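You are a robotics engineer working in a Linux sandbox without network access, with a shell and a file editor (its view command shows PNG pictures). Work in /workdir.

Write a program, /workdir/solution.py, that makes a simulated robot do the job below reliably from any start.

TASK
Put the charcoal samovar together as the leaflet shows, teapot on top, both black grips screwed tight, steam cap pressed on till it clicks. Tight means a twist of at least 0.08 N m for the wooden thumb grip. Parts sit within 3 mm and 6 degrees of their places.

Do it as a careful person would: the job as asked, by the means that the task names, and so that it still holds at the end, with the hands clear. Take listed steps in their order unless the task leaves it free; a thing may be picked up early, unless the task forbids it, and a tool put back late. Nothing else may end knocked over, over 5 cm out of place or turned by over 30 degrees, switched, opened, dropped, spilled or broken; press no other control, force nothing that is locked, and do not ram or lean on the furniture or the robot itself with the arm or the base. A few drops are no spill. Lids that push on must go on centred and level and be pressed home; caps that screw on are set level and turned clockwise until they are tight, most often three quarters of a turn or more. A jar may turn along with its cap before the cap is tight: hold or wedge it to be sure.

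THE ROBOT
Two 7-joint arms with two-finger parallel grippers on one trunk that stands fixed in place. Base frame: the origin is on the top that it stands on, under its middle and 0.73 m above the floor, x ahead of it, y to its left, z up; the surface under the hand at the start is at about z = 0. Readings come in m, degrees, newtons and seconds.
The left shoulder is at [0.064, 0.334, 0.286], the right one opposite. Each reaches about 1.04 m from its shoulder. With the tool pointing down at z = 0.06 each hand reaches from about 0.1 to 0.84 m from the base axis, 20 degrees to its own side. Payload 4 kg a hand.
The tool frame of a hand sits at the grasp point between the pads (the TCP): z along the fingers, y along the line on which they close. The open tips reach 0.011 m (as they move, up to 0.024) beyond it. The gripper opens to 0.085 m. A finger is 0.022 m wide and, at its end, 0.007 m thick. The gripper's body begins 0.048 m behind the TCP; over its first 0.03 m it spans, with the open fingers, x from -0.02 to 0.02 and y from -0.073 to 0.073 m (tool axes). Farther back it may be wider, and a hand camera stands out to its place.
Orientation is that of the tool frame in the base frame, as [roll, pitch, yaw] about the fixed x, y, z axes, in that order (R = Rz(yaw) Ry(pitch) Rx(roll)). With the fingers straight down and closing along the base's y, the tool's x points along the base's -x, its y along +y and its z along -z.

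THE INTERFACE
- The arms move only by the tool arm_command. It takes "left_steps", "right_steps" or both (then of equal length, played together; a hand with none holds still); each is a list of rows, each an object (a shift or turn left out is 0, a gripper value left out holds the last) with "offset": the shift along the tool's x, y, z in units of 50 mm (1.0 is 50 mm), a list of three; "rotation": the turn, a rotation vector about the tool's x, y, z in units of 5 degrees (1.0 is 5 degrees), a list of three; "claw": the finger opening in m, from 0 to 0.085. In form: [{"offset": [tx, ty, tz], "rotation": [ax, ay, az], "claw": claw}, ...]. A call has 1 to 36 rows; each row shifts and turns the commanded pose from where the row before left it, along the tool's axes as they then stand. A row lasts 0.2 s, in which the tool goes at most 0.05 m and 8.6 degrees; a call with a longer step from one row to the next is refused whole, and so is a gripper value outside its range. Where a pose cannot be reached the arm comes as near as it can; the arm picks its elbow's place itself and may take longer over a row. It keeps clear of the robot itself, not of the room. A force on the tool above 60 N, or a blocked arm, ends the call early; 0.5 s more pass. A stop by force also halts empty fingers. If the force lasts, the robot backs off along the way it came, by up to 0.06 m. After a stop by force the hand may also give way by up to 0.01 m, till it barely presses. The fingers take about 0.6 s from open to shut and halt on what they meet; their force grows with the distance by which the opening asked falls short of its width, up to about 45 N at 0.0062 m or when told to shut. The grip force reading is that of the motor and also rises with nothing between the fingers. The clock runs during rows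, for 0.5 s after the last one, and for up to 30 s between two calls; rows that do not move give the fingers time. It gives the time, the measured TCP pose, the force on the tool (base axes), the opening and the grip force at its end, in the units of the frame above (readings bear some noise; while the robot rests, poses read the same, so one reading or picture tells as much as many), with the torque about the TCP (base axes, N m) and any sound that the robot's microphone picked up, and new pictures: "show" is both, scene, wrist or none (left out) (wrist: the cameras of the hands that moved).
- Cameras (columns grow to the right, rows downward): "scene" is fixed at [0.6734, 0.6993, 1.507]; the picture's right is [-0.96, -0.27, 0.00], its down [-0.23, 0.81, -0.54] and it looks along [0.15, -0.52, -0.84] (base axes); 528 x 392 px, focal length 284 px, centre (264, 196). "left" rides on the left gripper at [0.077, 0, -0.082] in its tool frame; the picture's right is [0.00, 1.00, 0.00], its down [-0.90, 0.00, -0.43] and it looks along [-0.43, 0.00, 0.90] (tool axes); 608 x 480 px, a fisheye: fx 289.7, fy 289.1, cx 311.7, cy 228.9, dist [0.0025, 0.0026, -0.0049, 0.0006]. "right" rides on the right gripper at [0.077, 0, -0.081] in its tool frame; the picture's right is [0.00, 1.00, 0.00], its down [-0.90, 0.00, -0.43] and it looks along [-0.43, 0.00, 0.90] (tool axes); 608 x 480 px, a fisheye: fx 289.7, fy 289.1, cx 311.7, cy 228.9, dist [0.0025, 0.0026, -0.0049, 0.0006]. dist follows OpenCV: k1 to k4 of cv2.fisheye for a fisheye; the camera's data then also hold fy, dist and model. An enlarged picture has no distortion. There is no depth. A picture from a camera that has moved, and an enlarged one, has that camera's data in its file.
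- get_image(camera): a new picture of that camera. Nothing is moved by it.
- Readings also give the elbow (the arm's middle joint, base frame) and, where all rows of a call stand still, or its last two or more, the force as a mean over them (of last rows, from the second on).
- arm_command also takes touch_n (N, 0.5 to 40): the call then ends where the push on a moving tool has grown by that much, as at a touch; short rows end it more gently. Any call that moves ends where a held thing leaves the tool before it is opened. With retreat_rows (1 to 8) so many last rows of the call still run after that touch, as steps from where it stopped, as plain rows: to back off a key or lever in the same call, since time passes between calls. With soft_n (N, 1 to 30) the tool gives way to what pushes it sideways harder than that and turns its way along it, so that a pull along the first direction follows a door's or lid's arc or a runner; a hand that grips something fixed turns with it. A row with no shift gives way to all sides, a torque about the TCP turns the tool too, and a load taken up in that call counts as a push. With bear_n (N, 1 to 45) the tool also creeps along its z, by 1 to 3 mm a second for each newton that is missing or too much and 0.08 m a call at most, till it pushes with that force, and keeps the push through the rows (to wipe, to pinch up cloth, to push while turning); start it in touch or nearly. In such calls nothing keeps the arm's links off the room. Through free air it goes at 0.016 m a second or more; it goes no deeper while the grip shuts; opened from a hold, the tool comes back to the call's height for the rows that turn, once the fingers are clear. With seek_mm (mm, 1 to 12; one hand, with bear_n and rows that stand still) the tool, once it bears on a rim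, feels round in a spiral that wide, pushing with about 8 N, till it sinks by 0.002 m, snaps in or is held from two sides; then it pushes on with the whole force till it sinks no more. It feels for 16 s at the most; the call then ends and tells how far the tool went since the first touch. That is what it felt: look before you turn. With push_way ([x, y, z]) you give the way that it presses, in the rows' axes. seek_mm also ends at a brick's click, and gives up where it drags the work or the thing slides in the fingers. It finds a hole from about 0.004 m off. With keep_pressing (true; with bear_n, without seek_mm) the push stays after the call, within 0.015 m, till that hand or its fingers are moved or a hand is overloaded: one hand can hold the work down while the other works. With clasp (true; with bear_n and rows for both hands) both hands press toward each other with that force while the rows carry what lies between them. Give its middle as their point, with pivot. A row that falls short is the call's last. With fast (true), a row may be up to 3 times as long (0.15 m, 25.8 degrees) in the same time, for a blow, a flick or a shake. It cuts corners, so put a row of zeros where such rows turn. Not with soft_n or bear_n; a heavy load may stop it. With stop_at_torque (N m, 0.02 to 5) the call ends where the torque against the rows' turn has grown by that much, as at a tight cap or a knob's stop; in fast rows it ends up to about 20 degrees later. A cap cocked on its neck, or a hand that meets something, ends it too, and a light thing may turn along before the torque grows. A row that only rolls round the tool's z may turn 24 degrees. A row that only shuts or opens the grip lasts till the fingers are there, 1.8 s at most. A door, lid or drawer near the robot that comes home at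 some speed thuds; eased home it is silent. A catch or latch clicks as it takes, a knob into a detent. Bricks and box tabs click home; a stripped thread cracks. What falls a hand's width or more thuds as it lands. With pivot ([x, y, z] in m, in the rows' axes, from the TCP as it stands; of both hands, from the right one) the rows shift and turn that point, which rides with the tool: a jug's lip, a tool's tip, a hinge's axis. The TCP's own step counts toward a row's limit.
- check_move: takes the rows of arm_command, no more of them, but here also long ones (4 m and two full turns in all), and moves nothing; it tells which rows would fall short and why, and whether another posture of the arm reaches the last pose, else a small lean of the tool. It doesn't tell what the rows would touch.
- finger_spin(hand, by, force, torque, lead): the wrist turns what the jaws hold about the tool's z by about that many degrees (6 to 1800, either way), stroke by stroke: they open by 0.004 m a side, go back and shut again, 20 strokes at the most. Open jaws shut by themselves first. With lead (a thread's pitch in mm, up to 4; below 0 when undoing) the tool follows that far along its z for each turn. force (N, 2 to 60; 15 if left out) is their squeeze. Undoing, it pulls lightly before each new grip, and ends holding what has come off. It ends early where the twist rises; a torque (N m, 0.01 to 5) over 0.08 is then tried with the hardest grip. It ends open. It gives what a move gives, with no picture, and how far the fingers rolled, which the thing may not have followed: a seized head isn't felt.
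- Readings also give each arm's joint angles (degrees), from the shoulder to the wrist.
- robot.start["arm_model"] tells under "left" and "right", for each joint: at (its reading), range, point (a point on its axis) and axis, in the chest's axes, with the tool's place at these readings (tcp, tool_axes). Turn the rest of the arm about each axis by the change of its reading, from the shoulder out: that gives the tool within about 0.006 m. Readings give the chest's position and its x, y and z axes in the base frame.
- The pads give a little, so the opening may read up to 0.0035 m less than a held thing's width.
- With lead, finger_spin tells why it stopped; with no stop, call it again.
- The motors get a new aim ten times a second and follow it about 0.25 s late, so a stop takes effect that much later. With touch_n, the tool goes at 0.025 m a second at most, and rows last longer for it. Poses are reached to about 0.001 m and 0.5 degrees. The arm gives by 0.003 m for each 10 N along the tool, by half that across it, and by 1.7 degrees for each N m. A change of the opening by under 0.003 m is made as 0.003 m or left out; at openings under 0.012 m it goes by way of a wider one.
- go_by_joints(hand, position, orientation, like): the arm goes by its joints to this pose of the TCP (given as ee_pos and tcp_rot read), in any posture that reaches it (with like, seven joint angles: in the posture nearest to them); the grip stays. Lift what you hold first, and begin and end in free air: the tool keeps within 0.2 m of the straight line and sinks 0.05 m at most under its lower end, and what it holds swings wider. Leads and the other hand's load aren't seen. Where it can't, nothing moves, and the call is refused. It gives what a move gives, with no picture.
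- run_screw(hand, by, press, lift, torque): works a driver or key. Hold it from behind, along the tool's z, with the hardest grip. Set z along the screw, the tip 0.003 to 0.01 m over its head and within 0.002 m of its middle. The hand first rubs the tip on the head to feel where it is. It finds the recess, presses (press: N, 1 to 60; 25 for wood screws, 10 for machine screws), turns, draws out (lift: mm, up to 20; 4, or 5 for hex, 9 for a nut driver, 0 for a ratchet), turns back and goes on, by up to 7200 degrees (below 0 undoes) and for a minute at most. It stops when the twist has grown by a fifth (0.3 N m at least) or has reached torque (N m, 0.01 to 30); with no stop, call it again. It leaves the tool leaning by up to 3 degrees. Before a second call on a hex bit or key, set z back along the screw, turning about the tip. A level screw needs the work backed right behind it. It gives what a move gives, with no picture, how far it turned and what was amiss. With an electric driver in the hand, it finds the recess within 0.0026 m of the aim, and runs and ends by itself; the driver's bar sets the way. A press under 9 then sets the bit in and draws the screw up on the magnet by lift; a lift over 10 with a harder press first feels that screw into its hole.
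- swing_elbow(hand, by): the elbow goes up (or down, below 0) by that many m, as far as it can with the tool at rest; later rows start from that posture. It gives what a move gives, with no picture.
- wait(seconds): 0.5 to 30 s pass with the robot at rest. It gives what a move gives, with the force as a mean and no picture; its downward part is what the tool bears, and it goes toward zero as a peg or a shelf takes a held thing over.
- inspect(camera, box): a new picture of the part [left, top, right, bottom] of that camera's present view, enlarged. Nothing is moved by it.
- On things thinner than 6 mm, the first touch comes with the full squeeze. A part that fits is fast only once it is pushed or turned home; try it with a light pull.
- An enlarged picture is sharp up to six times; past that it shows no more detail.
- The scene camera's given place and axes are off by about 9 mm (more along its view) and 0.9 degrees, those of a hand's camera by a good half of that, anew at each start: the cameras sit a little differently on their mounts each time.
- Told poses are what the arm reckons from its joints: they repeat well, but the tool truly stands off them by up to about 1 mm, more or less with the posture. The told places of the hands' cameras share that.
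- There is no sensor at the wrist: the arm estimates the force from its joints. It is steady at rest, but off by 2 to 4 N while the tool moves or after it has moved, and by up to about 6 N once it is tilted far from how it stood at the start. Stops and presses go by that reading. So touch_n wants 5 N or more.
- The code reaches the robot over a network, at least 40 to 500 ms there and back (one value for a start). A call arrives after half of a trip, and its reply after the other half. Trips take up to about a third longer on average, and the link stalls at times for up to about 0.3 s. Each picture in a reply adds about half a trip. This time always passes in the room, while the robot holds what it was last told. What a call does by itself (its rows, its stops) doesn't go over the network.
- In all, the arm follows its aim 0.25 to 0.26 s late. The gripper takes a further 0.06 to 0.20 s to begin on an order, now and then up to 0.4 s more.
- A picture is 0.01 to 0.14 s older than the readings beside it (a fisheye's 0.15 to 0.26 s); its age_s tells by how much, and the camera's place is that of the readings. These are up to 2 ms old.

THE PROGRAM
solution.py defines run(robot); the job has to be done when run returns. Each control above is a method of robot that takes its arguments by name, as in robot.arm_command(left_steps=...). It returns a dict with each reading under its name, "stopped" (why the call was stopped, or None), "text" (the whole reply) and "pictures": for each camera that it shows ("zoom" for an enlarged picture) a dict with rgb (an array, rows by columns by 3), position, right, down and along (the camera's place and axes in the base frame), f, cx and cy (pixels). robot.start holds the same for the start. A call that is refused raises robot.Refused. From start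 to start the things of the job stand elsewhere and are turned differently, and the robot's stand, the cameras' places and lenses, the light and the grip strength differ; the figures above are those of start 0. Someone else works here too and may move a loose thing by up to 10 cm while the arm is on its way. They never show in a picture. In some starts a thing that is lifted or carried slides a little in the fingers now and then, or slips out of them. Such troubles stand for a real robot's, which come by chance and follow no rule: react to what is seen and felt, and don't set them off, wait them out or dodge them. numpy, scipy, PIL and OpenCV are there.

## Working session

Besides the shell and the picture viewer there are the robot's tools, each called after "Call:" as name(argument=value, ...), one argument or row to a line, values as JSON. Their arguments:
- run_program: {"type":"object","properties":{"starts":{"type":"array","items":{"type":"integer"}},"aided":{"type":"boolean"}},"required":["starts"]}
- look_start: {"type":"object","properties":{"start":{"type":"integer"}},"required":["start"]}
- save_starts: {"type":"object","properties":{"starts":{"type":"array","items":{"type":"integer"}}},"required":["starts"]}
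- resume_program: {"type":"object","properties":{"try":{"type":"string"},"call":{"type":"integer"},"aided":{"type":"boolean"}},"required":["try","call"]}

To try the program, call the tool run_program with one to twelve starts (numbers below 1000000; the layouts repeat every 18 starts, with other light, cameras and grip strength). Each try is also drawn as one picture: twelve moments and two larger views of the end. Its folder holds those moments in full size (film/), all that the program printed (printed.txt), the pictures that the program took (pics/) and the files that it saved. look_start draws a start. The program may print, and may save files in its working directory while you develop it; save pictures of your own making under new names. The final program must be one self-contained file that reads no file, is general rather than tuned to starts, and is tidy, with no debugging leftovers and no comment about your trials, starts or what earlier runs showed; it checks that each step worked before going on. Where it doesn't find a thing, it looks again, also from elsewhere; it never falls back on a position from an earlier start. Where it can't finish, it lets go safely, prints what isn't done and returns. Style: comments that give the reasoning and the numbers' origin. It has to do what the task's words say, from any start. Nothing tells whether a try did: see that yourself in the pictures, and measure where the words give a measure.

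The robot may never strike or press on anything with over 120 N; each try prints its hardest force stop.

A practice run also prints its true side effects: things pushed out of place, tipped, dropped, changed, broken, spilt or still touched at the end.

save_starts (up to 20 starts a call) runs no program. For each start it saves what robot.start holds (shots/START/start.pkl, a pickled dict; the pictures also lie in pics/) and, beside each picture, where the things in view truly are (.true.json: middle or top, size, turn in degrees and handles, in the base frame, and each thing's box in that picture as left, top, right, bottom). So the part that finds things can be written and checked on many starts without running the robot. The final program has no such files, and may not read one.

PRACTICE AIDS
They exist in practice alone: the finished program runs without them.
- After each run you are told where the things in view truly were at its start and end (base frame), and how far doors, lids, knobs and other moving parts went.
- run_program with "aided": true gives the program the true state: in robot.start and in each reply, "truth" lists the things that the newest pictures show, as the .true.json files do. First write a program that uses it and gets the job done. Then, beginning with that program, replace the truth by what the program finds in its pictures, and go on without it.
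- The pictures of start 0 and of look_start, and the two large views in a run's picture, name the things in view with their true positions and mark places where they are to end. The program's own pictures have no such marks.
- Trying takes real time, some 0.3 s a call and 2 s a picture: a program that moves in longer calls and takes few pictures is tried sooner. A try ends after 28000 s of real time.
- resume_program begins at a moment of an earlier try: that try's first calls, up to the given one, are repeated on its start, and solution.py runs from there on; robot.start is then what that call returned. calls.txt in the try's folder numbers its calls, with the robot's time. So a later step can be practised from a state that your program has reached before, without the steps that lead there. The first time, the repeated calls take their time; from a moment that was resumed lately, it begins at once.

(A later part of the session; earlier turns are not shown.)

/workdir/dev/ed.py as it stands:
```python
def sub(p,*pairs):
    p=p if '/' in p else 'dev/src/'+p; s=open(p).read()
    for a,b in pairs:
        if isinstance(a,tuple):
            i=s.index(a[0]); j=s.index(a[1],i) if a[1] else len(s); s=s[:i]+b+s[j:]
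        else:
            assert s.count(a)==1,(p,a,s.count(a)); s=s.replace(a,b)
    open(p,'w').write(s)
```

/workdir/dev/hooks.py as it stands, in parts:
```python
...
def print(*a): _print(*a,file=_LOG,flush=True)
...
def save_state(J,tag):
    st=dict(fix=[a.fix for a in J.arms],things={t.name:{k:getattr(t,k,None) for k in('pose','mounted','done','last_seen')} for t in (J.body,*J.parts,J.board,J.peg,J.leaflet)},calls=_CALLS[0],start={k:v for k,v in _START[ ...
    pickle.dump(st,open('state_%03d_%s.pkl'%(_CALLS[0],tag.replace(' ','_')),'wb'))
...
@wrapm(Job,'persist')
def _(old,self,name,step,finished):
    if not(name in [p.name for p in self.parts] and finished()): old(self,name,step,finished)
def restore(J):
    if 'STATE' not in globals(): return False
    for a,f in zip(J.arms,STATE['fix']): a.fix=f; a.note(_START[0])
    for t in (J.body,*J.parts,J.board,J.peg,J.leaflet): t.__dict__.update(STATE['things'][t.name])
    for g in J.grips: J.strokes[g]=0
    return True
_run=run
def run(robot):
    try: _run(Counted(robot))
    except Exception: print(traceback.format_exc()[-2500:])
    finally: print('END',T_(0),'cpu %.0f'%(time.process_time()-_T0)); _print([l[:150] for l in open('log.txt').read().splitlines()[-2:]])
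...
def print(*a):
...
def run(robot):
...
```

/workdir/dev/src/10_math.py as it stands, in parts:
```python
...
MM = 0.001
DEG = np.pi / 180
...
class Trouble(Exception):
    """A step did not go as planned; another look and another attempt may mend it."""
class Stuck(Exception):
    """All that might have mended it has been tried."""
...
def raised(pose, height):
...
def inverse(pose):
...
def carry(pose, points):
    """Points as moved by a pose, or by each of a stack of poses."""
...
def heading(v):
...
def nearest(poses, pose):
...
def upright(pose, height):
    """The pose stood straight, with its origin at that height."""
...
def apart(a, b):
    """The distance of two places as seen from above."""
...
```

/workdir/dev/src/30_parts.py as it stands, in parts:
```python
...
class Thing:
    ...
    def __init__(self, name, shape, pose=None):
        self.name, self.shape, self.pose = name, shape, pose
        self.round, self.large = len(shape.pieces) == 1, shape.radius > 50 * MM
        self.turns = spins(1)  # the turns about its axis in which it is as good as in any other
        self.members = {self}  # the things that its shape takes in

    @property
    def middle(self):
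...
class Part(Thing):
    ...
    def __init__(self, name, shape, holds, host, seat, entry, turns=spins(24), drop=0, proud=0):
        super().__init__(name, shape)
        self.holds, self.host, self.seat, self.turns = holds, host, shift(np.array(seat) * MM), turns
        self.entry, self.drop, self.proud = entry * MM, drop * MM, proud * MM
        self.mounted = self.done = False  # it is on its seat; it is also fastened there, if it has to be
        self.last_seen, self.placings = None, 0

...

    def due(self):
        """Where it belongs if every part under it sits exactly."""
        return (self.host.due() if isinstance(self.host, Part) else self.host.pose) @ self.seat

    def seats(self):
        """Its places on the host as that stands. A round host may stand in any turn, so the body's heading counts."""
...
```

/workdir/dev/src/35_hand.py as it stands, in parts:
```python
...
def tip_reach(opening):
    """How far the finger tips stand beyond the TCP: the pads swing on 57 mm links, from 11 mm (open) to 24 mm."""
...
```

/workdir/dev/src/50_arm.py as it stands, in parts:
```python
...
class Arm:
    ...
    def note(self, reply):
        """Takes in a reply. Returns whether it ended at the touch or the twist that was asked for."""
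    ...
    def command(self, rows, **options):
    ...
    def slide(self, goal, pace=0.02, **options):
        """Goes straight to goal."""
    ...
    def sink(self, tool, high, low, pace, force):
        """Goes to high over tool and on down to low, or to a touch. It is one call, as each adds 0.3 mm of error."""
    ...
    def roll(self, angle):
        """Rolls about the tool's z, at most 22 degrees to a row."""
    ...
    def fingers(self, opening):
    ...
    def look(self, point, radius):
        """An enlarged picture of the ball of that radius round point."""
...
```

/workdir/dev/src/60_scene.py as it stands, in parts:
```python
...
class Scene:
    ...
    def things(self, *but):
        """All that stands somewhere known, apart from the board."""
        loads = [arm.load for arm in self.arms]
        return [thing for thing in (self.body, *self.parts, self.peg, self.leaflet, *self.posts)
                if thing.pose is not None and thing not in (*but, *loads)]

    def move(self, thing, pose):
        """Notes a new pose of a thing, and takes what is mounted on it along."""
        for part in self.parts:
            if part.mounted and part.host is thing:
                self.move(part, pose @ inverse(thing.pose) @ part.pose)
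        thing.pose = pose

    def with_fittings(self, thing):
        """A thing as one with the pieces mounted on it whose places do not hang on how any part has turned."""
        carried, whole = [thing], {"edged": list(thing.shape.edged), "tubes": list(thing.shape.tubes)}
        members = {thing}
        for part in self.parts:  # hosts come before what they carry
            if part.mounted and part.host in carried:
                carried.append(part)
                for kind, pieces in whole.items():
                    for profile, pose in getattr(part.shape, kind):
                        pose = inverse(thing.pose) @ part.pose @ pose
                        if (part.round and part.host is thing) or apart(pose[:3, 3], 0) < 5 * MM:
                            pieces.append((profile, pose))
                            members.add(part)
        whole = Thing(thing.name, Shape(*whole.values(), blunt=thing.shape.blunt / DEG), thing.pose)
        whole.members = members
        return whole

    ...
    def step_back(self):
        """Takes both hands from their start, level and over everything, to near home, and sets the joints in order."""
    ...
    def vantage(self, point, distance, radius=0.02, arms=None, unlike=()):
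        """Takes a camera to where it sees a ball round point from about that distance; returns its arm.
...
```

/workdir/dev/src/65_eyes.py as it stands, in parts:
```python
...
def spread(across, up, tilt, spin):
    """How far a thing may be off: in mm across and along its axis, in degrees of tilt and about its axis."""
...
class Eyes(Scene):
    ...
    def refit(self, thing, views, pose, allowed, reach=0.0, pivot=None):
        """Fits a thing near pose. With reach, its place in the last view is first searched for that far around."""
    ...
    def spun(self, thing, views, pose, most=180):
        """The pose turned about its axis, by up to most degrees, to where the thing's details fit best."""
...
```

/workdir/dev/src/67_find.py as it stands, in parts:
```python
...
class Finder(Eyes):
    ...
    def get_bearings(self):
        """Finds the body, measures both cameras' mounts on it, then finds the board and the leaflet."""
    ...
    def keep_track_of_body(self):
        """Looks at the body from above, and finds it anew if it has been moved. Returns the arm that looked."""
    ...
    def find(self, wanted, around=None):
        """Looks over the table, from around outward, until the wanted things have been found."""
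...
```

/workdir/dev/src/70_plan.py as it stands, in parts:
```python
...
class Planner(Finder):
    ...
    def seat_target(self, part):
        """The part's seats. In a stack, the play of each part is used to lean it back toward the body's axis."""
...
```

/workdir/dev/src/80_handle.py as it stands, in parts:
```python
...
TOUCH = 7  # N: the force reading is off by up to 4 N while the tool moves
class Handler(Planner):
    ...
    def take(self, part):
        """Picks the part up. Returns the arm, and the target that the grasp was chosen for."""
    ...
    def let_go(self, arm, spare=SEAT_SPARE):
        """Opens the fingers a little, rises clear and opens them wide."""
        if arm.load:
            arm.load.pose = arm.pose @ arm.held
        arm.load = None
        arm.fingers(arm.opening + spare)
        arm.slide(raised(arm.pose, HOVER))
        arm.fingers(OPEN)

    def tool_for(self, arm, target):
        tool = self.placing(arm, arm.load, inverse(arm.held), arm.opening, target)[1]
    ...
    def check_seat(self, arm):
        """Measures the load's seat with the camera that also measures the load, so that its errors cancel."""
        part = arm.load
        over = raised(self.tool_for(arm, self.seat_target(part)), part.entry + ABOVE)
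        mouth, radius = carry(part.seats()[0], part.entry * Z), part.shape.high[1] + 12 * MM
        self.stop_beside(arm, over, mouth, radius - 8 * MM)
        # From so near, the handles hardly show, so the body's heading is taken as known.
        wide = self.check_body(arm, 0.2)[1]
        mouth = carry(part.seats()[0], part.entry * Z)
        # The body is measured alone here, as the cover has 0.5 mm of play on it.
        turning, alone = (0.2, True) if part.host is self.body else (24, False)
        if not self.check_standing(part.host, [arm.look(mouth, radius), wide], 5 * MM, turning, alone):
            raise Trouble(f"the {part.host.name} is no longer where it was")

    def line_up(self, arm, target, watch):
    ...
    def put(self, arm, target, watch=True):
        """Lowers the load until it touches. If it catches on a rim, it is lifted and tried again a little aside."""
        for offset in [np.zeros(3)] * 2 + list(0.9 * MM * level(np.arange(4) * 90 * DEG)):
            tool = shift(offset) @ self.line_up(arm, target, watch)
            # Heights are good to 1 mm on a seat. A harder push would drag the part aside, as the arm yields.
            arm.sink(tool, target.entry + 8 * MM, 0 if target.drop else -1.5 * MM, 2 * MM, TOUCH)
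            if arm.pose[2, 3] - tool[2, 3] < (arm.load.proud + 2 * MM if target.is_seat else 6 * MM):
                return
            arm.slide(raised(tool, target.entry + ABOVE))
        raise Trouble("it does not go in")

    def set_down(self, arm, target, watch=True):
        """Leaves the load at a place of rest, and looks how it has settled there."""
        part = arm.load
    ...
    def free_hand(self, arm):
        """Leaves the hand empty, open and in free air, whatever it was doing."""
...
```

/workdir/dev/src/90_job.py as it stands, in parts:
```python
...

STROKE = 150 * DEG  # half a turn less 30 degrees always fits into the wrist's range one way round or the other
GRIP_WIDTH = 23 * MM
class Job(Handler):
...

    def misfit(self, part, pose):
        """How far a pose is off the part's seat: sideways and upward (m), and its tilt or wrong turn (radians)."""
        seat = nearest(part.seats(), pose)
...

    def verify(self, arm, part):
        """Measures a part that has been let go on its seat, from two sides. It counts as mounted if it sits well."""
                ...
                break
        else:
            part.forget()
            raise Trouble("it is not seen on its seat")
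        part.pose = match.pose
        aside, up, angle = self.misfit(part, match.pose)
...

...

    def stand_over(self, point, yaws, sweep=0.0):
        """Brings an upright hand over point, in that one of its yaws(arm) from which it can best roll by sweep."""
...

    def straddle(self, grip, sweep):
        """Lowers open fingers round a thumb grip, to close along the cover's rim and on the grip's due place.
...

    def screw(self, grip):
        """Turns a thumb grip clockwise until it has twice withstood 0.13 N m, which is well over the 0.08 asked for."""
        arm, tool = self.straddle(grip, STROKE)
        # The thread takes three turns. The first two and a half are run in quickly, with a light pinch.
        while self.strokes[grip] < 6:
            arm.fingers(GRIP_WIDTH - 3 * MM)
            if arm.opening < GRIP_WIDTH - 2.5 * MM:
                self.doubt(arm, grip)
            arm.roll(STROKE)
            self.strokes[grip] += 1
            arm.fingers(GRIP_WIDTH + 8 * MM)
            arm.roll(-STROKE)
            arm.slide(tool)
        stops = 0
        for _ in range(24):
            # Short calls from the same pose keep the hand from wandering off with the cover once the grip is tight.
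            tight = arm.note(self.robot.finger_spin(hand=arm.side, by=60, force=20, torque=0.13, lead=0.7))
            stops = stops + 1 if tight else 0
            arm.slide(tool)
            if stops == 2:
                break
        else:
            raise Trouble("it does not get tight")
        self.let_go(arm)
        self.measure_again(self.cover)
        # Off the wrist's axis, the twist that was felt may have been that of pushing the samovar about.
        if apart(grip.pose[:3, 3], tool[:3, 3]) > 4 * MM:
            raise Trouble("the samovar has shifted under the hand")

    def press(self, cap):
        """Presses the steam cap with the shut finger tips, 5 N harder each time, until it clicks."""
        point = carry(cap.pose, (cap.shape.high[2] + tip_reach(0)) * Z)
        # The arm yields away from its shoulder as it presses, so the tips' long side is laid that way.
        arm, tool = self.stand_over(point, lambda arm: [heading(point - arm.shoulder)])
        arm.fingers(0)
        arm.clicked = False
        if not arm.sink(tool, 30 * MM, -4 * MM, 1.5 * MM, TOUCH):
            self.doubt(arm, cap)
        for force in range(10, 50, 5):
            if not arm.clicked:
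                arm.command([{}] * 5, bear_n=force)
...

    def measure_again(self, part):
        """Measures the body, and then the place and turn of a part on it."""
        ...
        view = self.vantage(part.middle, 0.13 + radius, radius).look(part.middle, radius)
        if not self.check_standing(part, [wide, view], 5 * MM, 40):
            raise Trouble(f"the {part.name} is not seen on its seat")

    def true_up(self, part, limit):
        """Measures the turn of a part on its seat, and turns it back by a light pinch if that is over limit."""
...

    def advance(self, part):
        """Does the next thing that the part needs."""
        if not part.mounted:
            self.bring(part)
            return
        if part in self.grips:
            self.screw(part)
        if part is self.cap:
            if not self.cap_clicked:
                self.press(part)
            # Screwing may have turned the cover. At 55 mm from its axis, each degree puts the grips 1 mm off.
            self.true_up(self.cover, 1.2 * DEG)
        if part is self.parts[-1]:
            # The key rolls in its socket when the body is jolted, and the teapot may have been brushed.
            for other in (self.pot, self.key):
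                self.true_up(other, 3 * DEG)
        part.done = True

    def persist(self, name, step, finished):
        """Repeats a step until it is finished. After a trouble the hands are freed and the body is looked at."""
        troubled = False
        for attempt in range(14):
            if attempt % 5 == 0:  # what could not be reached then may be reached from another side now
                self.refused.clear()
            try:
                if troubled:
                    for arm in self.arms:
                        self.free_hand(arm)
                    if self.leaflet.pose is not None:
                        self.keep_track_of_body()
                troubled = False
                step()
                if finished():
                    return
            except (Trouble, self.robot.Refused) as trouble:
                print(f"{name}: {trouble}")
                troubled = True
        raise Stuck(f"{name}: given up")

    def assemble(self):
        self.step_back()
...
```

```bash
cd /workdir && cat dev/src/20_shape.py dev/src/40_fit.py dev/src/45_search.py
```

```text
# ---------------------------------------------------------------- shapes and the edges that they show

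def lathe(profile, at=(0, 0, 0), axis=Z):
    """A turned piece. Its closed profile is (radius, height) pairs in mm: out along the foot, up, and back in."""
    return np.reshape(profile, (-1, 2)) * MM, shift(np.array(at) * MM) @ swing(Z, unit(axis))


def rod(a, b, radius):
    length = np.linalg.norm(np.subtract(b, a))
    return lathe([0, 0, radius, 0, radius, length, 0, length], a, np.subtract(b, a))


def bent_rod(corners, radius):
    return [rod(a, b, radius) for a, b in zip(corners, corners[1:])]


def block(low, high, pose=np.eye(4)):
    """A box between two opposite corners (mm), as half its size and the pose of its middle."""
    return np.subtract(high, low) * MM / 2, pose @ shift(np.add(high, low) * MM / 2)


FAR = 30 * MM  # gaps wider than this are all alike


class Shape:
    """A rigid thing of turned pieces, tubes (their ends draw no edge), wires (edges only) and blocks (bulk only).

    Corners of a profile that turn by less than blunt degrees look rounded, and show only where they form the outline.
    """

    def __init__(self, pieces=(), tubes=(), wires=(), blocks=(), blunt=40):
        self.blunt, self.edged, self.tubes = blunt * DEG, pieces, tubes
        self.pieces, self.wires, self.blocks = [*pieces, *tubes], np.reshape(wires, (-1, 2, 3)) * MM, blocks
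        rings, bands = [], []
        cloud = [carry(pose, half * np.array(list(itertools.product((-1, 1), repeat=3)))) for half, pose in blocks]
        for k, (profile, pose) in enumerate(self.pieces):
            cloud.append(carry(pose, np.concatenate([r * level(np.arange(0, 2 * np.pi, min(0.008 / r, 0.5))) + z * Z
                                                     for r, z in profile if r > 0])))
            ahead = np.roll(profile, -1, 0)
            normal = unit((ahead - profile) @ [[0, -1], [1, 0]])
            for i, (r, z) in enumerate(profile):
                if max(r, ahead[i, 0]) > 0:
                    bands.append([*pose[:3, 3], *pose[:3, 2], r, z, *ahead[i], *normal[i]])
                if r > 0 and k < len(pieces):
                    rings.append((pose, r, z, normal[i - 1], normal[i]))
        self.rings, self.bands, self.sampled = rings, np.reshape(bands, (-1, 12)), {}
        self.clouds, self.cloud = cloud, np.concatenate(cloud)
        self.low, self.high = self.cloud.min(0), self.cloud.max(0)
        self.middle = (self.low + self.high) / 2
        self.radius = np.linalg.norm(self.cloud - self.middle, axis=1).max()

    def split(self):
        """The shape as two: the round core on its axis, and the details that stick out of that and show its turn."""
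        return [Shape(*([(profile, pose) for profile, pose in kind if (np.abs(pose[:2, 2:]).max() < 1e-4) == on_axis]
                        for kind in (self.edged, self.tubes))) for on_axis in (True, False)]

    def distance(self, points):
        """How far points (own axes) are outside the shape, up to FAR; below zero inside."""
        gap = np.full(len(points), FAR)
        near = np.flatnonzero(((points > self.low - FAR) & (points < self.high + FAR)).all(1))
        for profile, pose in self.pieces if len(near) else ():
            x, y, z = ((points[near] - pose[:3, 3]) @ pose[:3, :3]).T
            flat = np.column_stack([np.hypot(x, y), z])
            close = ((flat > profile.min(0) - FAR) & (flat < profile.max(0) + FAR)).all(1)
            (dr, dz), (run_r, run_z) = flat[close].T[..., None] - profile.T[:, None], (np.roll(profile, -1, 0) - profile).T
            s = np.clip((dr * run_r + dz * run_z) / (run_r ** 2 + run_z ** 2), 0, 1)
            walls_beyond = (((dz < 0) != (dz < run_z)) & ((dr * run_z < dz * run_r) == (run_z > 0))).sum(1)
            here = np.hypot(dr - s * run_r, dz - s * run_z).min(1) * (1 - 2 * (walls_beyond % 2))
            gap[near[close]] = np.minimum(gap[near[close]], here)
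        for half, pose in self.blocks:
            over = np.abs((points[near] - pose[:3, 3]) @ pose[:3, :3]) - half
            gap[near] = np.minimum(gap[near], np.linalg.norm(np.maximum(over, 0), axis=1) + np.minimum(over.max(1), 0))
        return gap

    def ring_points(self, step):
        """Points round every corner of the profiles, with their tangents and the normals of the two faces there."""
        if step not in self.sampled:
            out = [np.zeros((0, 4, 3))]
            for pose, r, z, before, after in self.rings:
                t = np.linspace(0, 2 * np.pi, max(8, int(2 * np.pi * r / step)), endpoint=False)[:, None]
                out_ward, axis = np.cos(t) * pose[:3, 0] + np.sin(t) * pose[:3, 1], pose[:3, 2]
                out.append(np.stack([pose[:3, 3] + r * out_ward + z * axis, np.cross(axis, out_ward),
                                     before[0] * out_ward + before[1] * axis,
                                     after[0] * out_ward + after[1] * axis], 1))
            self.sampled[step] = np.concatenate(out).transpose(1, 0, 2)
        return self.sampled[step]

    def hits(self, eye, points):
        """Where the rays from eye (0) through points (1) meet the surface: (rays, bands, 2), inf for a miss."""
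        centre, axis, (r0, z0, r1, z1, nr, nz) = self.bands[:, :3], self.bands[:, 3:6], self.bands[:, 6:].T
        ray, off = points - eye, eye - centre
        z_eye, z_ray = (off * axis).sum(1), ray @ axis.T
        rr = (ray * ray).sum(1)[:, None] - z_ray ** 2, ray @ off.T - z_eye * z_ray, (off * off).sum(1) - z_eye ** 2
        k0, k1 = nr * r0 + nz * (z0 - z_eye), -nz * z_ray
        a, b, c = nr ** 2 * rr[0] - k1 ** 2, nr ** 2 * rr[1] - k0 * k1, nr ** 2 * rr[2] - k0 ** 2
        square = np.where(np.abs(nr) < 1e-6, 0, b * b - a * c)
        out = []
        for sign in (-1, 1):
            t = (-b + sign * np.sqrt(np.maximum(square, 0))) / (a + 1e-30)
            dr = np.sqrt(np.maximum(rr[0] * t * t + 2 * rr[1] * t + rr[2], 0)) - r0
            dz = z_eye + t * z_ray - z0
            along = (dr * (r1 - r0) + dz * (z1 - z0)) / ((r1 - r0) ** 2 + (z1 - z0) ** 2)
            real = (square >= 0) & (t > 0) & (along >= 0) & (along <= 1) & (np.abs(dr * nr + dz * nz) < 1e-5)
            out.append(np.where(real, t, np.inf))
        return np.stack(out, 2)

    def edges(self, eye, step):
        """The edges seen from eye (own axes), about step apart: points, tangents, outward normals, is-outline."""
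        step = 1.25 ** round(np.log(step) / np.log(1.25))
        point, tangent, before, after = self.ring_points(step)
        front = [((eye - point) * n).sum(1) > 0 for n in (before, after)]
        keep = (front[0] != front[1]) | (front[0] & ((before * after).sum(1) < np.cos(self.blunt)))
        found = [(point[keep], tangent[keep], unit(before + after)[keep])]
        for band in self.bands:
            centre, axis, (r0, z0, r1, z1, nr, nz) = band[:3], band[3:6], band[6:]
            height = (eye - centre) @ axis
            toward = eye - centre - height * axis
            graze = (nr * r0 - nz * (height - z0)) / (nr * np.linalg.norm(toward) + 1e-12)
            count = round(np.hypot(r1 - r0, z1 - z0) / step)
            if nr > 0 and abs(graze) < 1 and count:
                toward, s = unit(toward), (np.arange(count)[:, None] + 0.5) / count
                sideways = np.sqrt(1 - graze ** 2) * np.cross(axis, toward)
                for out_ward in (graze * toward + sideways, graze * toward - sideways):
                    run = (r1 - r0) * out_ward + (z1 - z0) * axis
                    found.append((centre + r0 * out_ward + z0 * axis + s * run, unit(run) + 0 * s,
                                  nr * out_ward + nz * axis + 0 * s))
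        for a, b in self.wires:
            count = max(1, round(np.linalg.norm(b - a) / step))
            s = (np.arange(count)[:, None] + 0.5) / count
            found.append((a + s * (b - a), unit(b - a) + 0 * s, Z + 0 * s))
        point, tangent, normal = (np.concatenate(v) for v in zip(*found))
        first = self.hits(eye, point + 0.08 * MM * normal).min((1, 2), initial=np.inf)
        seen = first > 1
        return point[seen], tangent[seen], normal[seen], np.isinf(first[seen])


# ---------------------------------------------------------------- pictures, and fitting shapes to them

class View:
    """A whole (fisheye) or an enlarged (pinhole) picture. told is the camera's told pose, fix its mount's error."""

    def __init__(self, picture, fix=np.eye(4)):
        axes = np.column_stack([picture["right"], picture["down"], picture["along"]])
        self.told = frame(Rotation.from_matrix(axes).as_matrix(), picture["position"])
        self.camera = self.told @ fix
        self.rgb, self.f, self.dist = picture["rgb"], picture["f"], picture.get("dist")
        self.scale = np.array([self.f, picture.get("fy", self.f)])
        self.centre = np.array([picture["cx"], picture["cy"]]) - 0.5
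        self.free = np.zeros(self.rgb.shape[:2], np.uint8)
        self.free[4:-4, 4:-4] = 1
        if self.dist is not None:  # the fisheye's image ends about 62 degrees off its axis
            self.free &= cv2.circle(0 * self.free, self.centre.astype(int), int(60 * DEG * self.f), 1, -1)
        self.blockers = []  # shapes that may hide what is looked for, each with its pose as seen from the camera
        self.maps = {}
        # The root lifts the faint edges of black parts to a par with those of bright ones.
        tone = cv2.GaussianBlur(np.sqrt(self.rgb.astype(np.float32) + 8) * 16, (0, 0), 1.0)
        self.slopes = [cv2.Sobel(tone, cv2.CV_32F, *order, scale=1 / 8) for order in ((1, 0), (0, 1))]
        self.grain = max(0.35, float(np.quantile(np.linalg.norm(self.slopes[0][::3, ::3], axis=2), 0.3)))

    def pixels(self, points):
        """Columns and rows of points that are given in the camera's axes."""
        if self.dist is None:
            return self.centre + self.scale * points[..., :2] / np.maximum(points[..., 2:], 1e-3)
        aside = np.hypot(points[..., :1], points[..., 1:2]) + 1e-9
        angle = np.minimum(np.arctan2(aside, points[..., 2:]), np.pi / 2)
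        return self.centre + self.scale * points[..., :2] * (angle * np.polyval([*self.dist[::-1], 1], angle ** 2) / aside)

    def project(self, points):
        return self.pixels(carry(inverse(self.camera), points))

    def sees(self, pixels):
        return sample(self.free, pixels, cv2.INTER_NEAREST) > 0

    def outline(self, shape, pose, spacing=5):
        """A shape's edges (pose in the camera's axes) that the picture can show: points, pixels, outward normals."""
        step = spacing * max(pose[2, 3], 0.05) / self.f
        point, tangent, normal, outer = shape.edges(inverse(pose)[:3, 3], step)
        pixel, ahead, beside = (self.pixels(carry(pose, point + 1e-4 * d)) for d in (0, tangent, normal))
        across = unit(ahead - pixel) @ [[0, -1], [1, 0]]
        across *= np.where(((beside - pixel) * across).sum(1) < 0, -1, 1)[:, None]
        # Edges that run toward the camera are drawn short; they count by their length in the picture.
        length = np.minimum(np.linalg.norm(ahead - pixel, axis=1) * step / 1e-4 / spacing, 1.5)
        # Edges that fall on top of each other count once.
        cells = np.unique((pixel / spacing).round() @ [1, 4096], return_inverse=True)[1]
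        length *= np.minimum(1.6 / np.bincount(cells, length + 1e-9), 1)[cells]
        keep = self.sees(pixel)
        for other, its_pose in self.blockers:
            into = inverse(its_pose)
            keep[keep] = other.hits(into[:3, 3], carry(into @ pose, point[keep])).min((1, 2), initial=9) > 0.995
        return point[keep], pixel[keep], across[keep], length[keep], outer[keep]

    def crossings(self, pixel, across, reach):
        """How surely a sharp edge crosses each normal (0 to 1), and at which offset, in steps of one pixel."""
        steps = np.arange(-reach - 3, reach + 4, dtype=float)
        along = across @ [[0, 1], [-1, 0]]
        line = pixel[:, None] + steps[:, None] * across[:, None]
        sx, sy = (sum(sample(s, line + k * along[:, None]) for k in (-1.5, 0, 1.5)) / 3 for s in self.slopes)
        rise = np.linalg.norm(sx * across[:, None, :1] + sy * across[:, None, 1:], axis=2)
        skew = np.linalg.norm(sx * along[:, None, :1] + sy * along[:, None, 1:], axis=2)[:, 3:-3]
        mid, left, right = rise[:, 3:-3], rise[:, 2:-4], rise[:, 4:-2]
        # Shadows and reflections are soft: only what stands out from the slope 3 px to the side counts.
        sharp = np.maximum(mid - np.minimum(rise[:, :-6], rise[:, 6:]) / 2 - (rise[:, :-6] + rise[:, 6:]) / 4, 0)
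        sure = sharp ** 2 / (sharp ** 2 + (2.5 * self.grain) ** 2) / (1 + (skew / (0.35 * mid + 1e-6)) ** 4)
        peak = (mid >= left) & (mid > right) & self.sees(line[:, 3:-3])
        offset = steps[3:-3] + np.clip((right - left) / (2 * (2 * mid - left - right) + 1e-6), -0.5, 0.5)
        return sure * peak, offset


def sample(image, pixels, how=cv2.INTER_LINEAR):
    where = np.clip(pixels, -99, 9999).astype(np.float32)
    if where.size == 0:
        return np.zeros(where.shape[:-1] + image.shape[2:], image.dtype)
    grid = where.reshape(-1, where.shape[-2], 2)
    return cv2.remap(image, grid, None, how).reshape(where.shape[:-1] + image.shape[2:])


def solve(shape, views, place, spread, widths, x=None, spacing=5):
    """Finds the numbers x for which the shape, at place(x, view) in each camera's axes, lies on the pictures' edges.

    spread is how far each number is expected to be from zero. Each round pairs the model's edges with those in the
    picture within about one of widths (px). Also returns the share and the length (px) of the edges that were met.
    """
    spread = np.asarray(spread, float)
    x = np.zeros(len(spread)) if x is None else np.array(x, float)
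    loose = np.flatnonzero(spread)
    for width in widths:
        normal, pull = np.diag(spread[loose] ** -2.0), -x[loose] / spread[loose] ** 2
        met = total = 0.0
        for view in views:
            pose = place(x, view)
            point, pixel, across, length, _ = view.outline(shape, pose, spacing)
            if not len(point):
                continue
            sure, offset = view.crossings(pixel, across, int(2.5 * width + 1))
            near = sure * np.exp(-0.5 * (offset / width) ** 2)
            met += length @ (sure * np.exp(-0.5 * offset ** 2)).max(1)
            total += length.sum()
            if width < 2:
                near = near * (near == near.max(1, keepdims=True))
            weight = near.sum(1)
            miss = (near * offset).sum(1) / (weight + 1e-9)
            # Neighbouring points share their errors, so each is taken as good to no better than 1 px.
            weight = length * weight / (weight + 0.3) / max(1.0, width / 2) ** 2
            moved = [view.pixels(carry(place(x + 1e-5 * np.eye(len(x))[i], view), point)) for i in loose]
            slope = (((np.array(moved) - pixel) * across).sum(2) / 1e-5).T
            normal += slope.T @ (slope * weight[:, None])
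            pull += slope.T @ (weight * miss)
        x[loose] += np.linalg.solve(normal, pull)
    return x, met / max(total, 1.0), met * spacing


COARSE = (8, 8, 6, 6, 4, 4, 3, 2)
FINE = (3, 2, 1.5, 1.2, 1, 1)


class Match(namedtuple("Match", "pose share length")):
    @property
    def merit(self):
        """The evidence for a fit: the length of the edges met, less half the length of those missed."""
        return self.length * (1.5 - 0.5 / max(self.share, 0.01))

    @property
    def worth(self):
        """A fit that may tilt always does a little better than a flat one, so it has to do clearly better."""
        return self.merit * (1 if is_flat(self.pose) else 0.88)

    @property
    def sure(self):
        """The right shape meets 0.6 to 0.95 of its edges; a wrong one, under 0.55 or only a short stretch."""
        return self.share > 0.55 and self.merit > 150


def fit(shape, views, pose, spread, widths=COARSE + FINE, pivot=None, x=None, spacing=5):
    """Refines a pose. spread is along and about the pivot's axes, by default the shape's own, at its middle."""
    pivot = pose @ shift(shape.middle[2] * Z) if pivot is None else pivot
    before, after = {view: inverse(view.camera) @ pivot for view in views}, inverse(pivot) @ pose
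    x, share, length = solve(shape, views, lambda x, view: before[view] @ nudge(x) @ after, spread, widths, x, spacing)
    return Match(pivot @ nudge(x) @ after, share, length)



def covered(view, clouds, margin):
    """The part of a picture that convex clouds of points (camera's axes) cover, widened by margin (px)."""
    mask = np.zeros_like(view.free)
    for points in clouds:
        points = points[points[:, 2] > 0.015]
        if len(points) > 2:
            cv2.fillConvexPoly(mask, cv2.convexHull(view.pixels(points).round().astype(np.int32)), 1)
    return cv2.dilate(mask, np.ones((2 * margin + 1,) * 2, np.uint8)) > 0


def hide_hand(view, opening):
    """Marks the part of a picture that the camera's own hand covers."""
    to_camera = inverse(view.camera) @ view.told @ inverse(MOUNT)
    view.free[covered(view, [carry(to_camera, bar_points(bar, 15)) for bar in hand_bars(opening)],
                      int(0.004 * view.f) + 1)] = 0


def edge_maps(view, cell):
    """For each of twelve directions, how clearly a sharp edge with that normal passes each cell of the picture."""
    sx, sy = view.slopes
    xx, xy, yy = (cv2.GaussianBlur((a * b).sum(2), (0, 0), 1.0) for a, b in ((sx, sx), (sx, sy), (sy, sy)))
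    size = np.sqrt((sx * sx + sy * sy).sum(2))
    sharp = np.maximum(size - cv2.GaussianBlur(size, (0, 0), 3.0), 0)
    sure = sharp ** 2 / (sharp ** 2 + (2 * view.grain) ** 2) * view.free
    spin = np.hypot(xx - yy, 2 * xy) + 1e-6
    maps = []
    for k in range(12):
        alike = ((xx - yy) * np.cos(k * np.pi / 6) + 2 * xy * np.sin(k * np.pi / 6)) / spin
        wide = cv2.dilate(sure * np.maximum(alike, 0) ** 4, np.ones((cell, cell), np.uint8))
        maps.append(cv2.GaussianBlur(wide, (0, 0), 0.6 * cell)[::cell, ::cell])
    maps = np.array(maps, np.float32)
    # Texture answers in all directions; taking off the mean keeps it from passing for an outline.
    return maps - 0.5 * maps.mean(0)


def search(shape, view, poses, reach, blur, keep):
    """Slides each pose up to reach across the picture, in steps of about blur (both m); returns the best ones."""
    to_camera = inverse(view.camera)
    scale = view.f / (to_camera @ poses[0])[2, 3]
    cell = max(2, round(blur * scale))
    n = max(1, round(reach * scale / cell))
    if cell not in view.maps:
        view.maps[cell] = edge_maps(view, cell)
    maps = np.pad(view.maps[cell], ((0, 0), (n, n + 1), (n, n + 1)))
    windows = np.lib.stride_tricks.sliding_window_view(maps, (2 * n + 1, 2 * n + 1), (1, 2))
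    found = []
    for pose in poses:
        seen = to_camera @ pose
        _, pixel, across, length, outer = view.outline(shape, seen, 2.5 * cell)
        if len(pixel) < 6:
            continue
        column, row = (pixel / cell).round().astype(int).T
        bins = (np.arctan2(across[:, 1], across[:, 0]) / np.pi * 12).round().astype(int) % 12
        weight = length * (1 + outer)
        score = np.tensordot(weight, windows[bins, row, column], 1) / weight.sum() ** 0.75
        r, c = np.unravel_index(score.argmax(), score.shape)
        slide = np.array([c - n, r - n, 0]) * cell * seen[2, 3] / view.f
        # Sliding changes the side from which the thing is seen, so it is turned along with the line of sight.
        spin = swing(seen[:3, 3], seen[:3, 3] + slide)[:3, :3]
        found.append((score.max(), view.camera @ frame(spin @ seen[:3, :3], seen[:3, 3] + slide)))
    return [pose for _, pose in sorted(found, key=lambda f: -f[0])[:keep]]


def directions(count):
    """Unit vectors spread evenly over the sphere, from straight up to straight down."""
    z, t = np.linspace(1, -1, count), np.arange(count) * np.pi * (3 - np.sqrt(5))
    return np.column_stack([np.sqrt(1 - z * z) * np.cos(t), np.sqrt(1 - z * z) * np.sin(t), z])
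```

```bash
cd /workdir && cp -r dev/src /tmp/src_035 && python - <<'E'
exec(open('dev/ed.py').read())
sub('30_parts.py',
("""        self.members = {self}  # the things that its shape takes in
""","""        self.members = {self}  # the things that its shape takes in
        self.doubted = False  # it has to be looked at before its pose is trusted
"""),
(("        self.mounted = self.done = False","    def due(self)"),
'''        self.mounted = self.fast = False  # it has been put on its seat; it has been screwed or pressed home there
        self.last_seen, self.placings, self.strokes = None, 0, 0

    @property
    def done(self):
        return self.mounted and not self.doubted and (self.fast or not self.proud)

    def forget(self):
        self.last_seen, self.pose, self.mounted, self.doubted = self.middle, None, False, False

    def suppose_seated(self):
        self.pose, self.mounted, self.doubted = self.seats()[0], True, True

'''))
sub('60_scene.py',
("""        loads = [arm.load for arm in self.arms]
        return [thing for thing in (self.body, *self.parts, self.peg, self.leaflet, *self.posts)
                if thing.pose is not None and thing not in (*but, *loads)]
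""","""        carried = [arm.load for arm in self.arms]
        carried += [part for part in self.parts if part.mounted and part.host in carried]
        return [thing for thing in (self.body, *self.parts, self.peg, self.leaflet, *self.posts)
                if thing.pose is not None and thing not in (*but, *carried)]

    def riders(self, thing):
        return [part for part in self.parts if part.mounted and part.host is thing]
"""),
("""        for part in self.parts:
            if part.mounted and part.host is thing:
                self.move(part, pose @ inverse(thing.pose) @ part.pose)
""","""        for part in self.riders(thing):
            self.move(part, pose @ inverse(thing.pose) @ part.pose)
"""),
("if part.mounted and part.host in carried:\n                carried.append","if part.mounted and not part.doubted and part.host in carried:\n                carried.append"))
sub('80_handle.py',
("""5 * MM, turning, alone):
""","""5 * MM, turning, alone):
            part.host.doubted = True
"""),
("""            arm.slide(raised(tool, target.entry + ABOVE))
        raise""","""            arm.slide(raised(tool, target.entry + ABOVE))
            if not target.is_seat:  # something lies there unseen
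                elsewhere = apart(target.poses[:, :3, 3], (tool @ arm.held)[:3, 3]) > 40 * MM
                target = target._replace(poses=target.poses[elsewhere])
        raise"""),
("""            part.forget()
            arm.load = None
""","""            arm.load = None
            if apart(part.pose[:3, 3], part.seats()[0, :3, 3]) < 15 * MM:  # it may have dropped right into place
                part.suppose_seated()
            else:
                part.forget()
"""))
sub('90_job.py',
(("STROKE = 150","    def misfit"),
'''STROKE = 145 * DEG  # this much roll always fits into the wrist's range, one way round or the other
GRIP_WIDTH = 23 * MM


class Job(Handler):
'''),
(("    def verify(self","    def stand_over"),
'''    def sits_well(self, part, pose):
        aside, up, angle = self.misfit(part, pose)
        if part.proud:
            # Anywhere this near it is threaded on its pin. Lifted again, it might take the cover along.
            return aside < 5 * MM and angle < 20 * DEG
        # The task allows 3 mm and 6 degrees. Two thirds of that are aimed at, as the measurement has its error.
        return max(aside / (3 * MM), abs(up) / (3 * MM), angle / (6 * DEG)) < (2 / 3 if part.placings < 3 else 1)

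    def verify(self, part, arm=None):
        """Measures a part on its seat, from two sides at a time. It stays mounted only if it sits well."""
        radius, seen = part.shape.radius + 15 * MM, None
        arm = arm or self.vantage(part.middle, 0.15 + radius, radius)
        views = [arm.look(part.middle, radius)]
        for _ in range(3):
            self.vantage(part.middle, 0.15 + radius, radius, [arm], views[-2:])
            views.append(arm.look(part.middle, radius))
            pose = part.pose if part.round else self.spun(part, views[-2:], part.pose, 30)
            match = self.refit(part, views[-2:], pose, spread(3, 3, 3, 0 if part.round else 3), 8 * MM)
            seen = match.pose if match.share > THERE else seen
            if match.share > THERE and self.sits_well(part, seen):
                part.pose, part.doubted = upright(seen, part.due()[2, 3]), False
                return
        part.mounted = part.doubted = False
        if seen is None:
            part.forget()
            for rider in self.riders(part):
                rider.doubted = True
            raise Trouble("it is not seen on its seat")
        part.pose = seen
        aside, up, angle = self.misfit(part, seen)
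        raise Trouble(f"it sits {aside / MM:.1f} mm aside, {up / MM:.1f} mm high and {angle / DEG:.0f} degrees askew")

    def bring(self, part):
        """Takes a part to its seat, or to a place on the board from where it can be taken better."""
        if part.pose is None:
            self.find([part], part.last_seen)
        if part.pose is None:
            part.suppose_seated()
            raise Trouble("it is not found")
        arm, target = self.take(part)
        part.fast, part.strokes, arm.clicked = False, 0, False
        if not target.is_seat:
            self.set_down(arm, target)
            return
        self.check_seat(arm)
        self.put(arm, self.seat_target(part))
        if part is self.cap:
            # Pushed this far it stands firm. It would slide between the pads at 15 N, before it clicks.
            arm.command([{}] * 5, bear_n=11)
            part.fast = arm.clicked
        part.mounted, part.doubted, part.placings = True, True, part.placings + 1
        self.let_go(arm)
        part.pose = raised(part.pose, -part.drop)
        for rider in self.riders(part):
            rider.pose = nearest(rider.seats(), rider.pose)
        self.verify(part, arm)

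'''),
(("    def screw(self","    def measure_again"),
'''    def screw(self, grip):
        """Turns a thumb grip clockwise until it withstands 0.13 N m, which is well over the 0.08 asked for."""
        arm, tool = self.straddle(grip, STROKE)
        # The thread takes three turns and runs freely up to its last 30 degrees. Quick strokes stay short of that.
        while grip.strokes < 7:
            arm.fingers(GRIP_WIDTH - 3 * MM)
            if arm.opening < GRIP_WIDTH - 2.5 * MM:
                grip.doubted = True
                raise Trouble("the fingers missed it")
            arm.roll(STROKE)
            grip.strokes += 1
            arm.fingers(GRIP_WIDTH + 8 * MM)
            arm.roll(-STROKE)
            arm.slide(tool)
        # Twisting on at a tight grip would drag the cover and jolt the body, so the calls are short.
        for _ in range(16):
            tight = arm.note(self.robot.finger_spin(hand=arm.side, by=90, force=20, torque=0.13, lead=0.7))
            arm.slide(tool)
            if tight:
                break
        else:
            grip.doubted = True
            raise Trouble("it does not get tight")
        self.let_go(arm)
        self.measure_again(self.cover)
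        # Off the wrist's axis, the twist that was felt may have been that of pushing the samovar about.
        if apart(grip.pose[:3, 3], tool[:3, 3]) > 5 * MM:
            raise Trouble("the samovar has shifted under the hand")
        grip.fast = True

    def press(self, cap):
        """Presses the steam cap with the shut finger tips, 5 N harder each time, until it clicks."""
        point = carry(cap.pose, (cap.shape.high[2] + tip_reach(0)) * Z)
        # The arm yields away from its shoulder as it presses, so the tips' long side is laid that way.
        arm, tool = self.stand_over(point, lambda arm: [heading(point - arm.shoulder)])
        arm.fingers(0)
        arm.clicked = False
        touched = arm.sink(tool, 30 * MM, -4 * MM, 1.5 * MM, TOUCH)
        for force in range(10, 50, 5):
            if touched and not arm.clicked:
                arm.command([{}] * 5, bear_n=force)
        cap.fast, cap.doubted = arm.clicked, not arm.clicked
        arm.slide(raised(tool, 45 * MM))
        arm.fingers(OPEN)
        if not cap.fast:
            raise Trouble("it does not click")

'''),
("""5 * MM, 40):
""","""5 * MM, 40):
            part.doubted = True
"""),
(("    def advance(self","def run(robot)"),
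'''    def advance(self, part):
        """Does the next thing that the part needs."""
        if part.doubted:
            self.verify(part)
        elif not part.mounted:
            self.bring(part)
        elif part is self.cap:
            self.press(part)
        else:
            self.screw(part)

    def build_up_to(self, last):
        """Takes one step with the first part that is not done. Returns True once all up to last are, and stay so."""
        for part in self.parts[:self.parts.index(last) + 1]:
            if not part.done:
                self.advance(part)
                return False
        if last is self.cap:
            # Screwing may have turned the cover. At 55 mm from its axis, each degree puts the grips 1 mm off.
            self.true_up(self.cover, 1.2 * DEG)
            self.cover.doubted = True
            self.verify(self.cover)
        if last is self.parts[-1]:
            self.true_up(self.pot, 3 * DEG)  # the hand may have brushed it
        if last in (self.cap, self.parts[-1]):
            self.true_up(self.key, 3 * DEG)  # it rolls in its socket, or jumps out, when the body is jolted
        return True

    def persist(self, name, step):
        """Repeats a step until it returns True. After a trouble the hands are freed and the body is looked at."""
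        troubles, troubled = 0, False
        for _ in range(30):
            try:
                if troubled:
                    for arm in self.arms:
                        self.free_hand(arm)
                    if self.leaflet.pose is not None:
                        self.keep_track_of_body()
                troubled = False
                if step():
                    return
            except (Trouble, self.robot.Refused) as trouble:
                print(f"{name}: {trouble}")
                troubles, troubled = troubles + 1, True
                if troubles == 14:
                    break
                if troubles % 4 == 0:  # what could not be reached then may be reached from another side now
                    self.refused.clear()
        raise Stuck(f"{name}: given up")

    def survey(self):
        if self.leaflet.pose is None:
            self.get_bearings()
        self.find([*self.parts, self.peg])
        return True

    def assemble(self):
        self.step_back()
        self.persist("first look", self.survey)
        for part in self.parts:
            self.refused.clear()
            self.persist(part.name, functools.partial(self.build_up_to, part))


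'''))
sub('dev/hooks.py',
("for k in('pose','mounted','done','last_seen')","for k in('pose','mounted','fast','doubted','last_seen','strokes')"),
("""def _(old,self,name,step,finished):
    if not(name in [p.name for p in self.parts] and finished()): old(self,name,step,finished)""",
"""def _(old,self,name,step):
    names=[p.name for p in self.parts]
    if not('STATE' in globals() and name in names[:-1] and self.parts[names.index(name)+1].mounted): old(self,name,step)"""),
("""t.__dict__.update(STATE['things'][t.name])
    for g in J.grips: J.strokes[g]=0
""","""t.__dict__.update(STATE['things'][t.name]); t.fast=t.__dict__.pop('done',None) or getattr(t,'fast',False)
"""))
E
dev/build.sh; cat dev/dv.py | head -30
```

```text
1997 solution.py
import pickle,sys,glob,json,time,os
sys.path.insert(0,'/workdir/dev')
from sheet import sheet
for _f in sorted(glob.glob('/workdir/dev/src/*.py')): exec(compile(open(_f).read(),_f,'exec'))
np.set_printoptions(precision=4, suppress=True, linewidth=200)
def loadpic(f): return pickle.load(open(f,'rb'))['pictures']['zoom']
def draw(view,shape,pose,im=None,sp=5,col=None):
    im=view.rgb.copy() if im is None else im
    p,px,ac,l,o=view.outline(shape,inverse(view.camera)@pose,sp)
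    if len(p):
        s,off=view.crossings(px,ac,3); g=(s*np.exp(-.5*off**2)).max(1)
        for q,k in zip(px,g): cv2.circle(im,(int(q[0]*8),int(q[1]*8)),8,col or ((0,255,0) if k>.4 else (255,0,255)),-1,cv2.LINE_AA,3)
    return im
def pp(T): return '%s ax %s yaw %.1f'%(np.round(T[:3,3]*1e3,2),np.round(T[:3,2],3),heading(T[:3,0])/DEG)
def tri(obs):
    A=np.zeros((3,3));b=np.zeros(3)
    for v,u in obs:
        d=unit(v.camera[:3,:3]@np.r_[(np.array(u)-v.centre)/v.f,1]); M=np.eye(3)-np.outer(d,d); A+=M; b+=M@v.camera[:3,3]
    return np.linalg.solve(A,b)
def loadview(f):
    d=pickle.load(open(f,'rb')); T=d['told']
    v=View(dict(rgb=cv2.imdecode(d['png'],1),right=T[:3,0],down=T[:3,1],along=T[:3,2],position=T[:3,3],f=d['f'],cx=d['centre'][0]+.5,cy=d['centre'][1]+.5))
    v.dist=d.get('dist'); v.scale=d.get('scale',v.scale); v.camera=d['camera']; v.free=cv2.imdecode(d['free'],0); v.d=d; v.name=os.path.basename(f)[:-4]
    return v
def LV(run,n): return loadview(glob.glob('/workdir/runs/%03d_*/%03d_*.pkl'%(run,n))[0])
def fishview(pic,fix=np.eye(4)):
    v=View(pic,fix); hide_hand(v,OPEN); return v
def truth(n): return json.load(open('/workdir/shots/%d/pics/000_scene.true.json'%(n%18)))['things']
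exec(open('/workdir/dev/truthscene.py').read())
```

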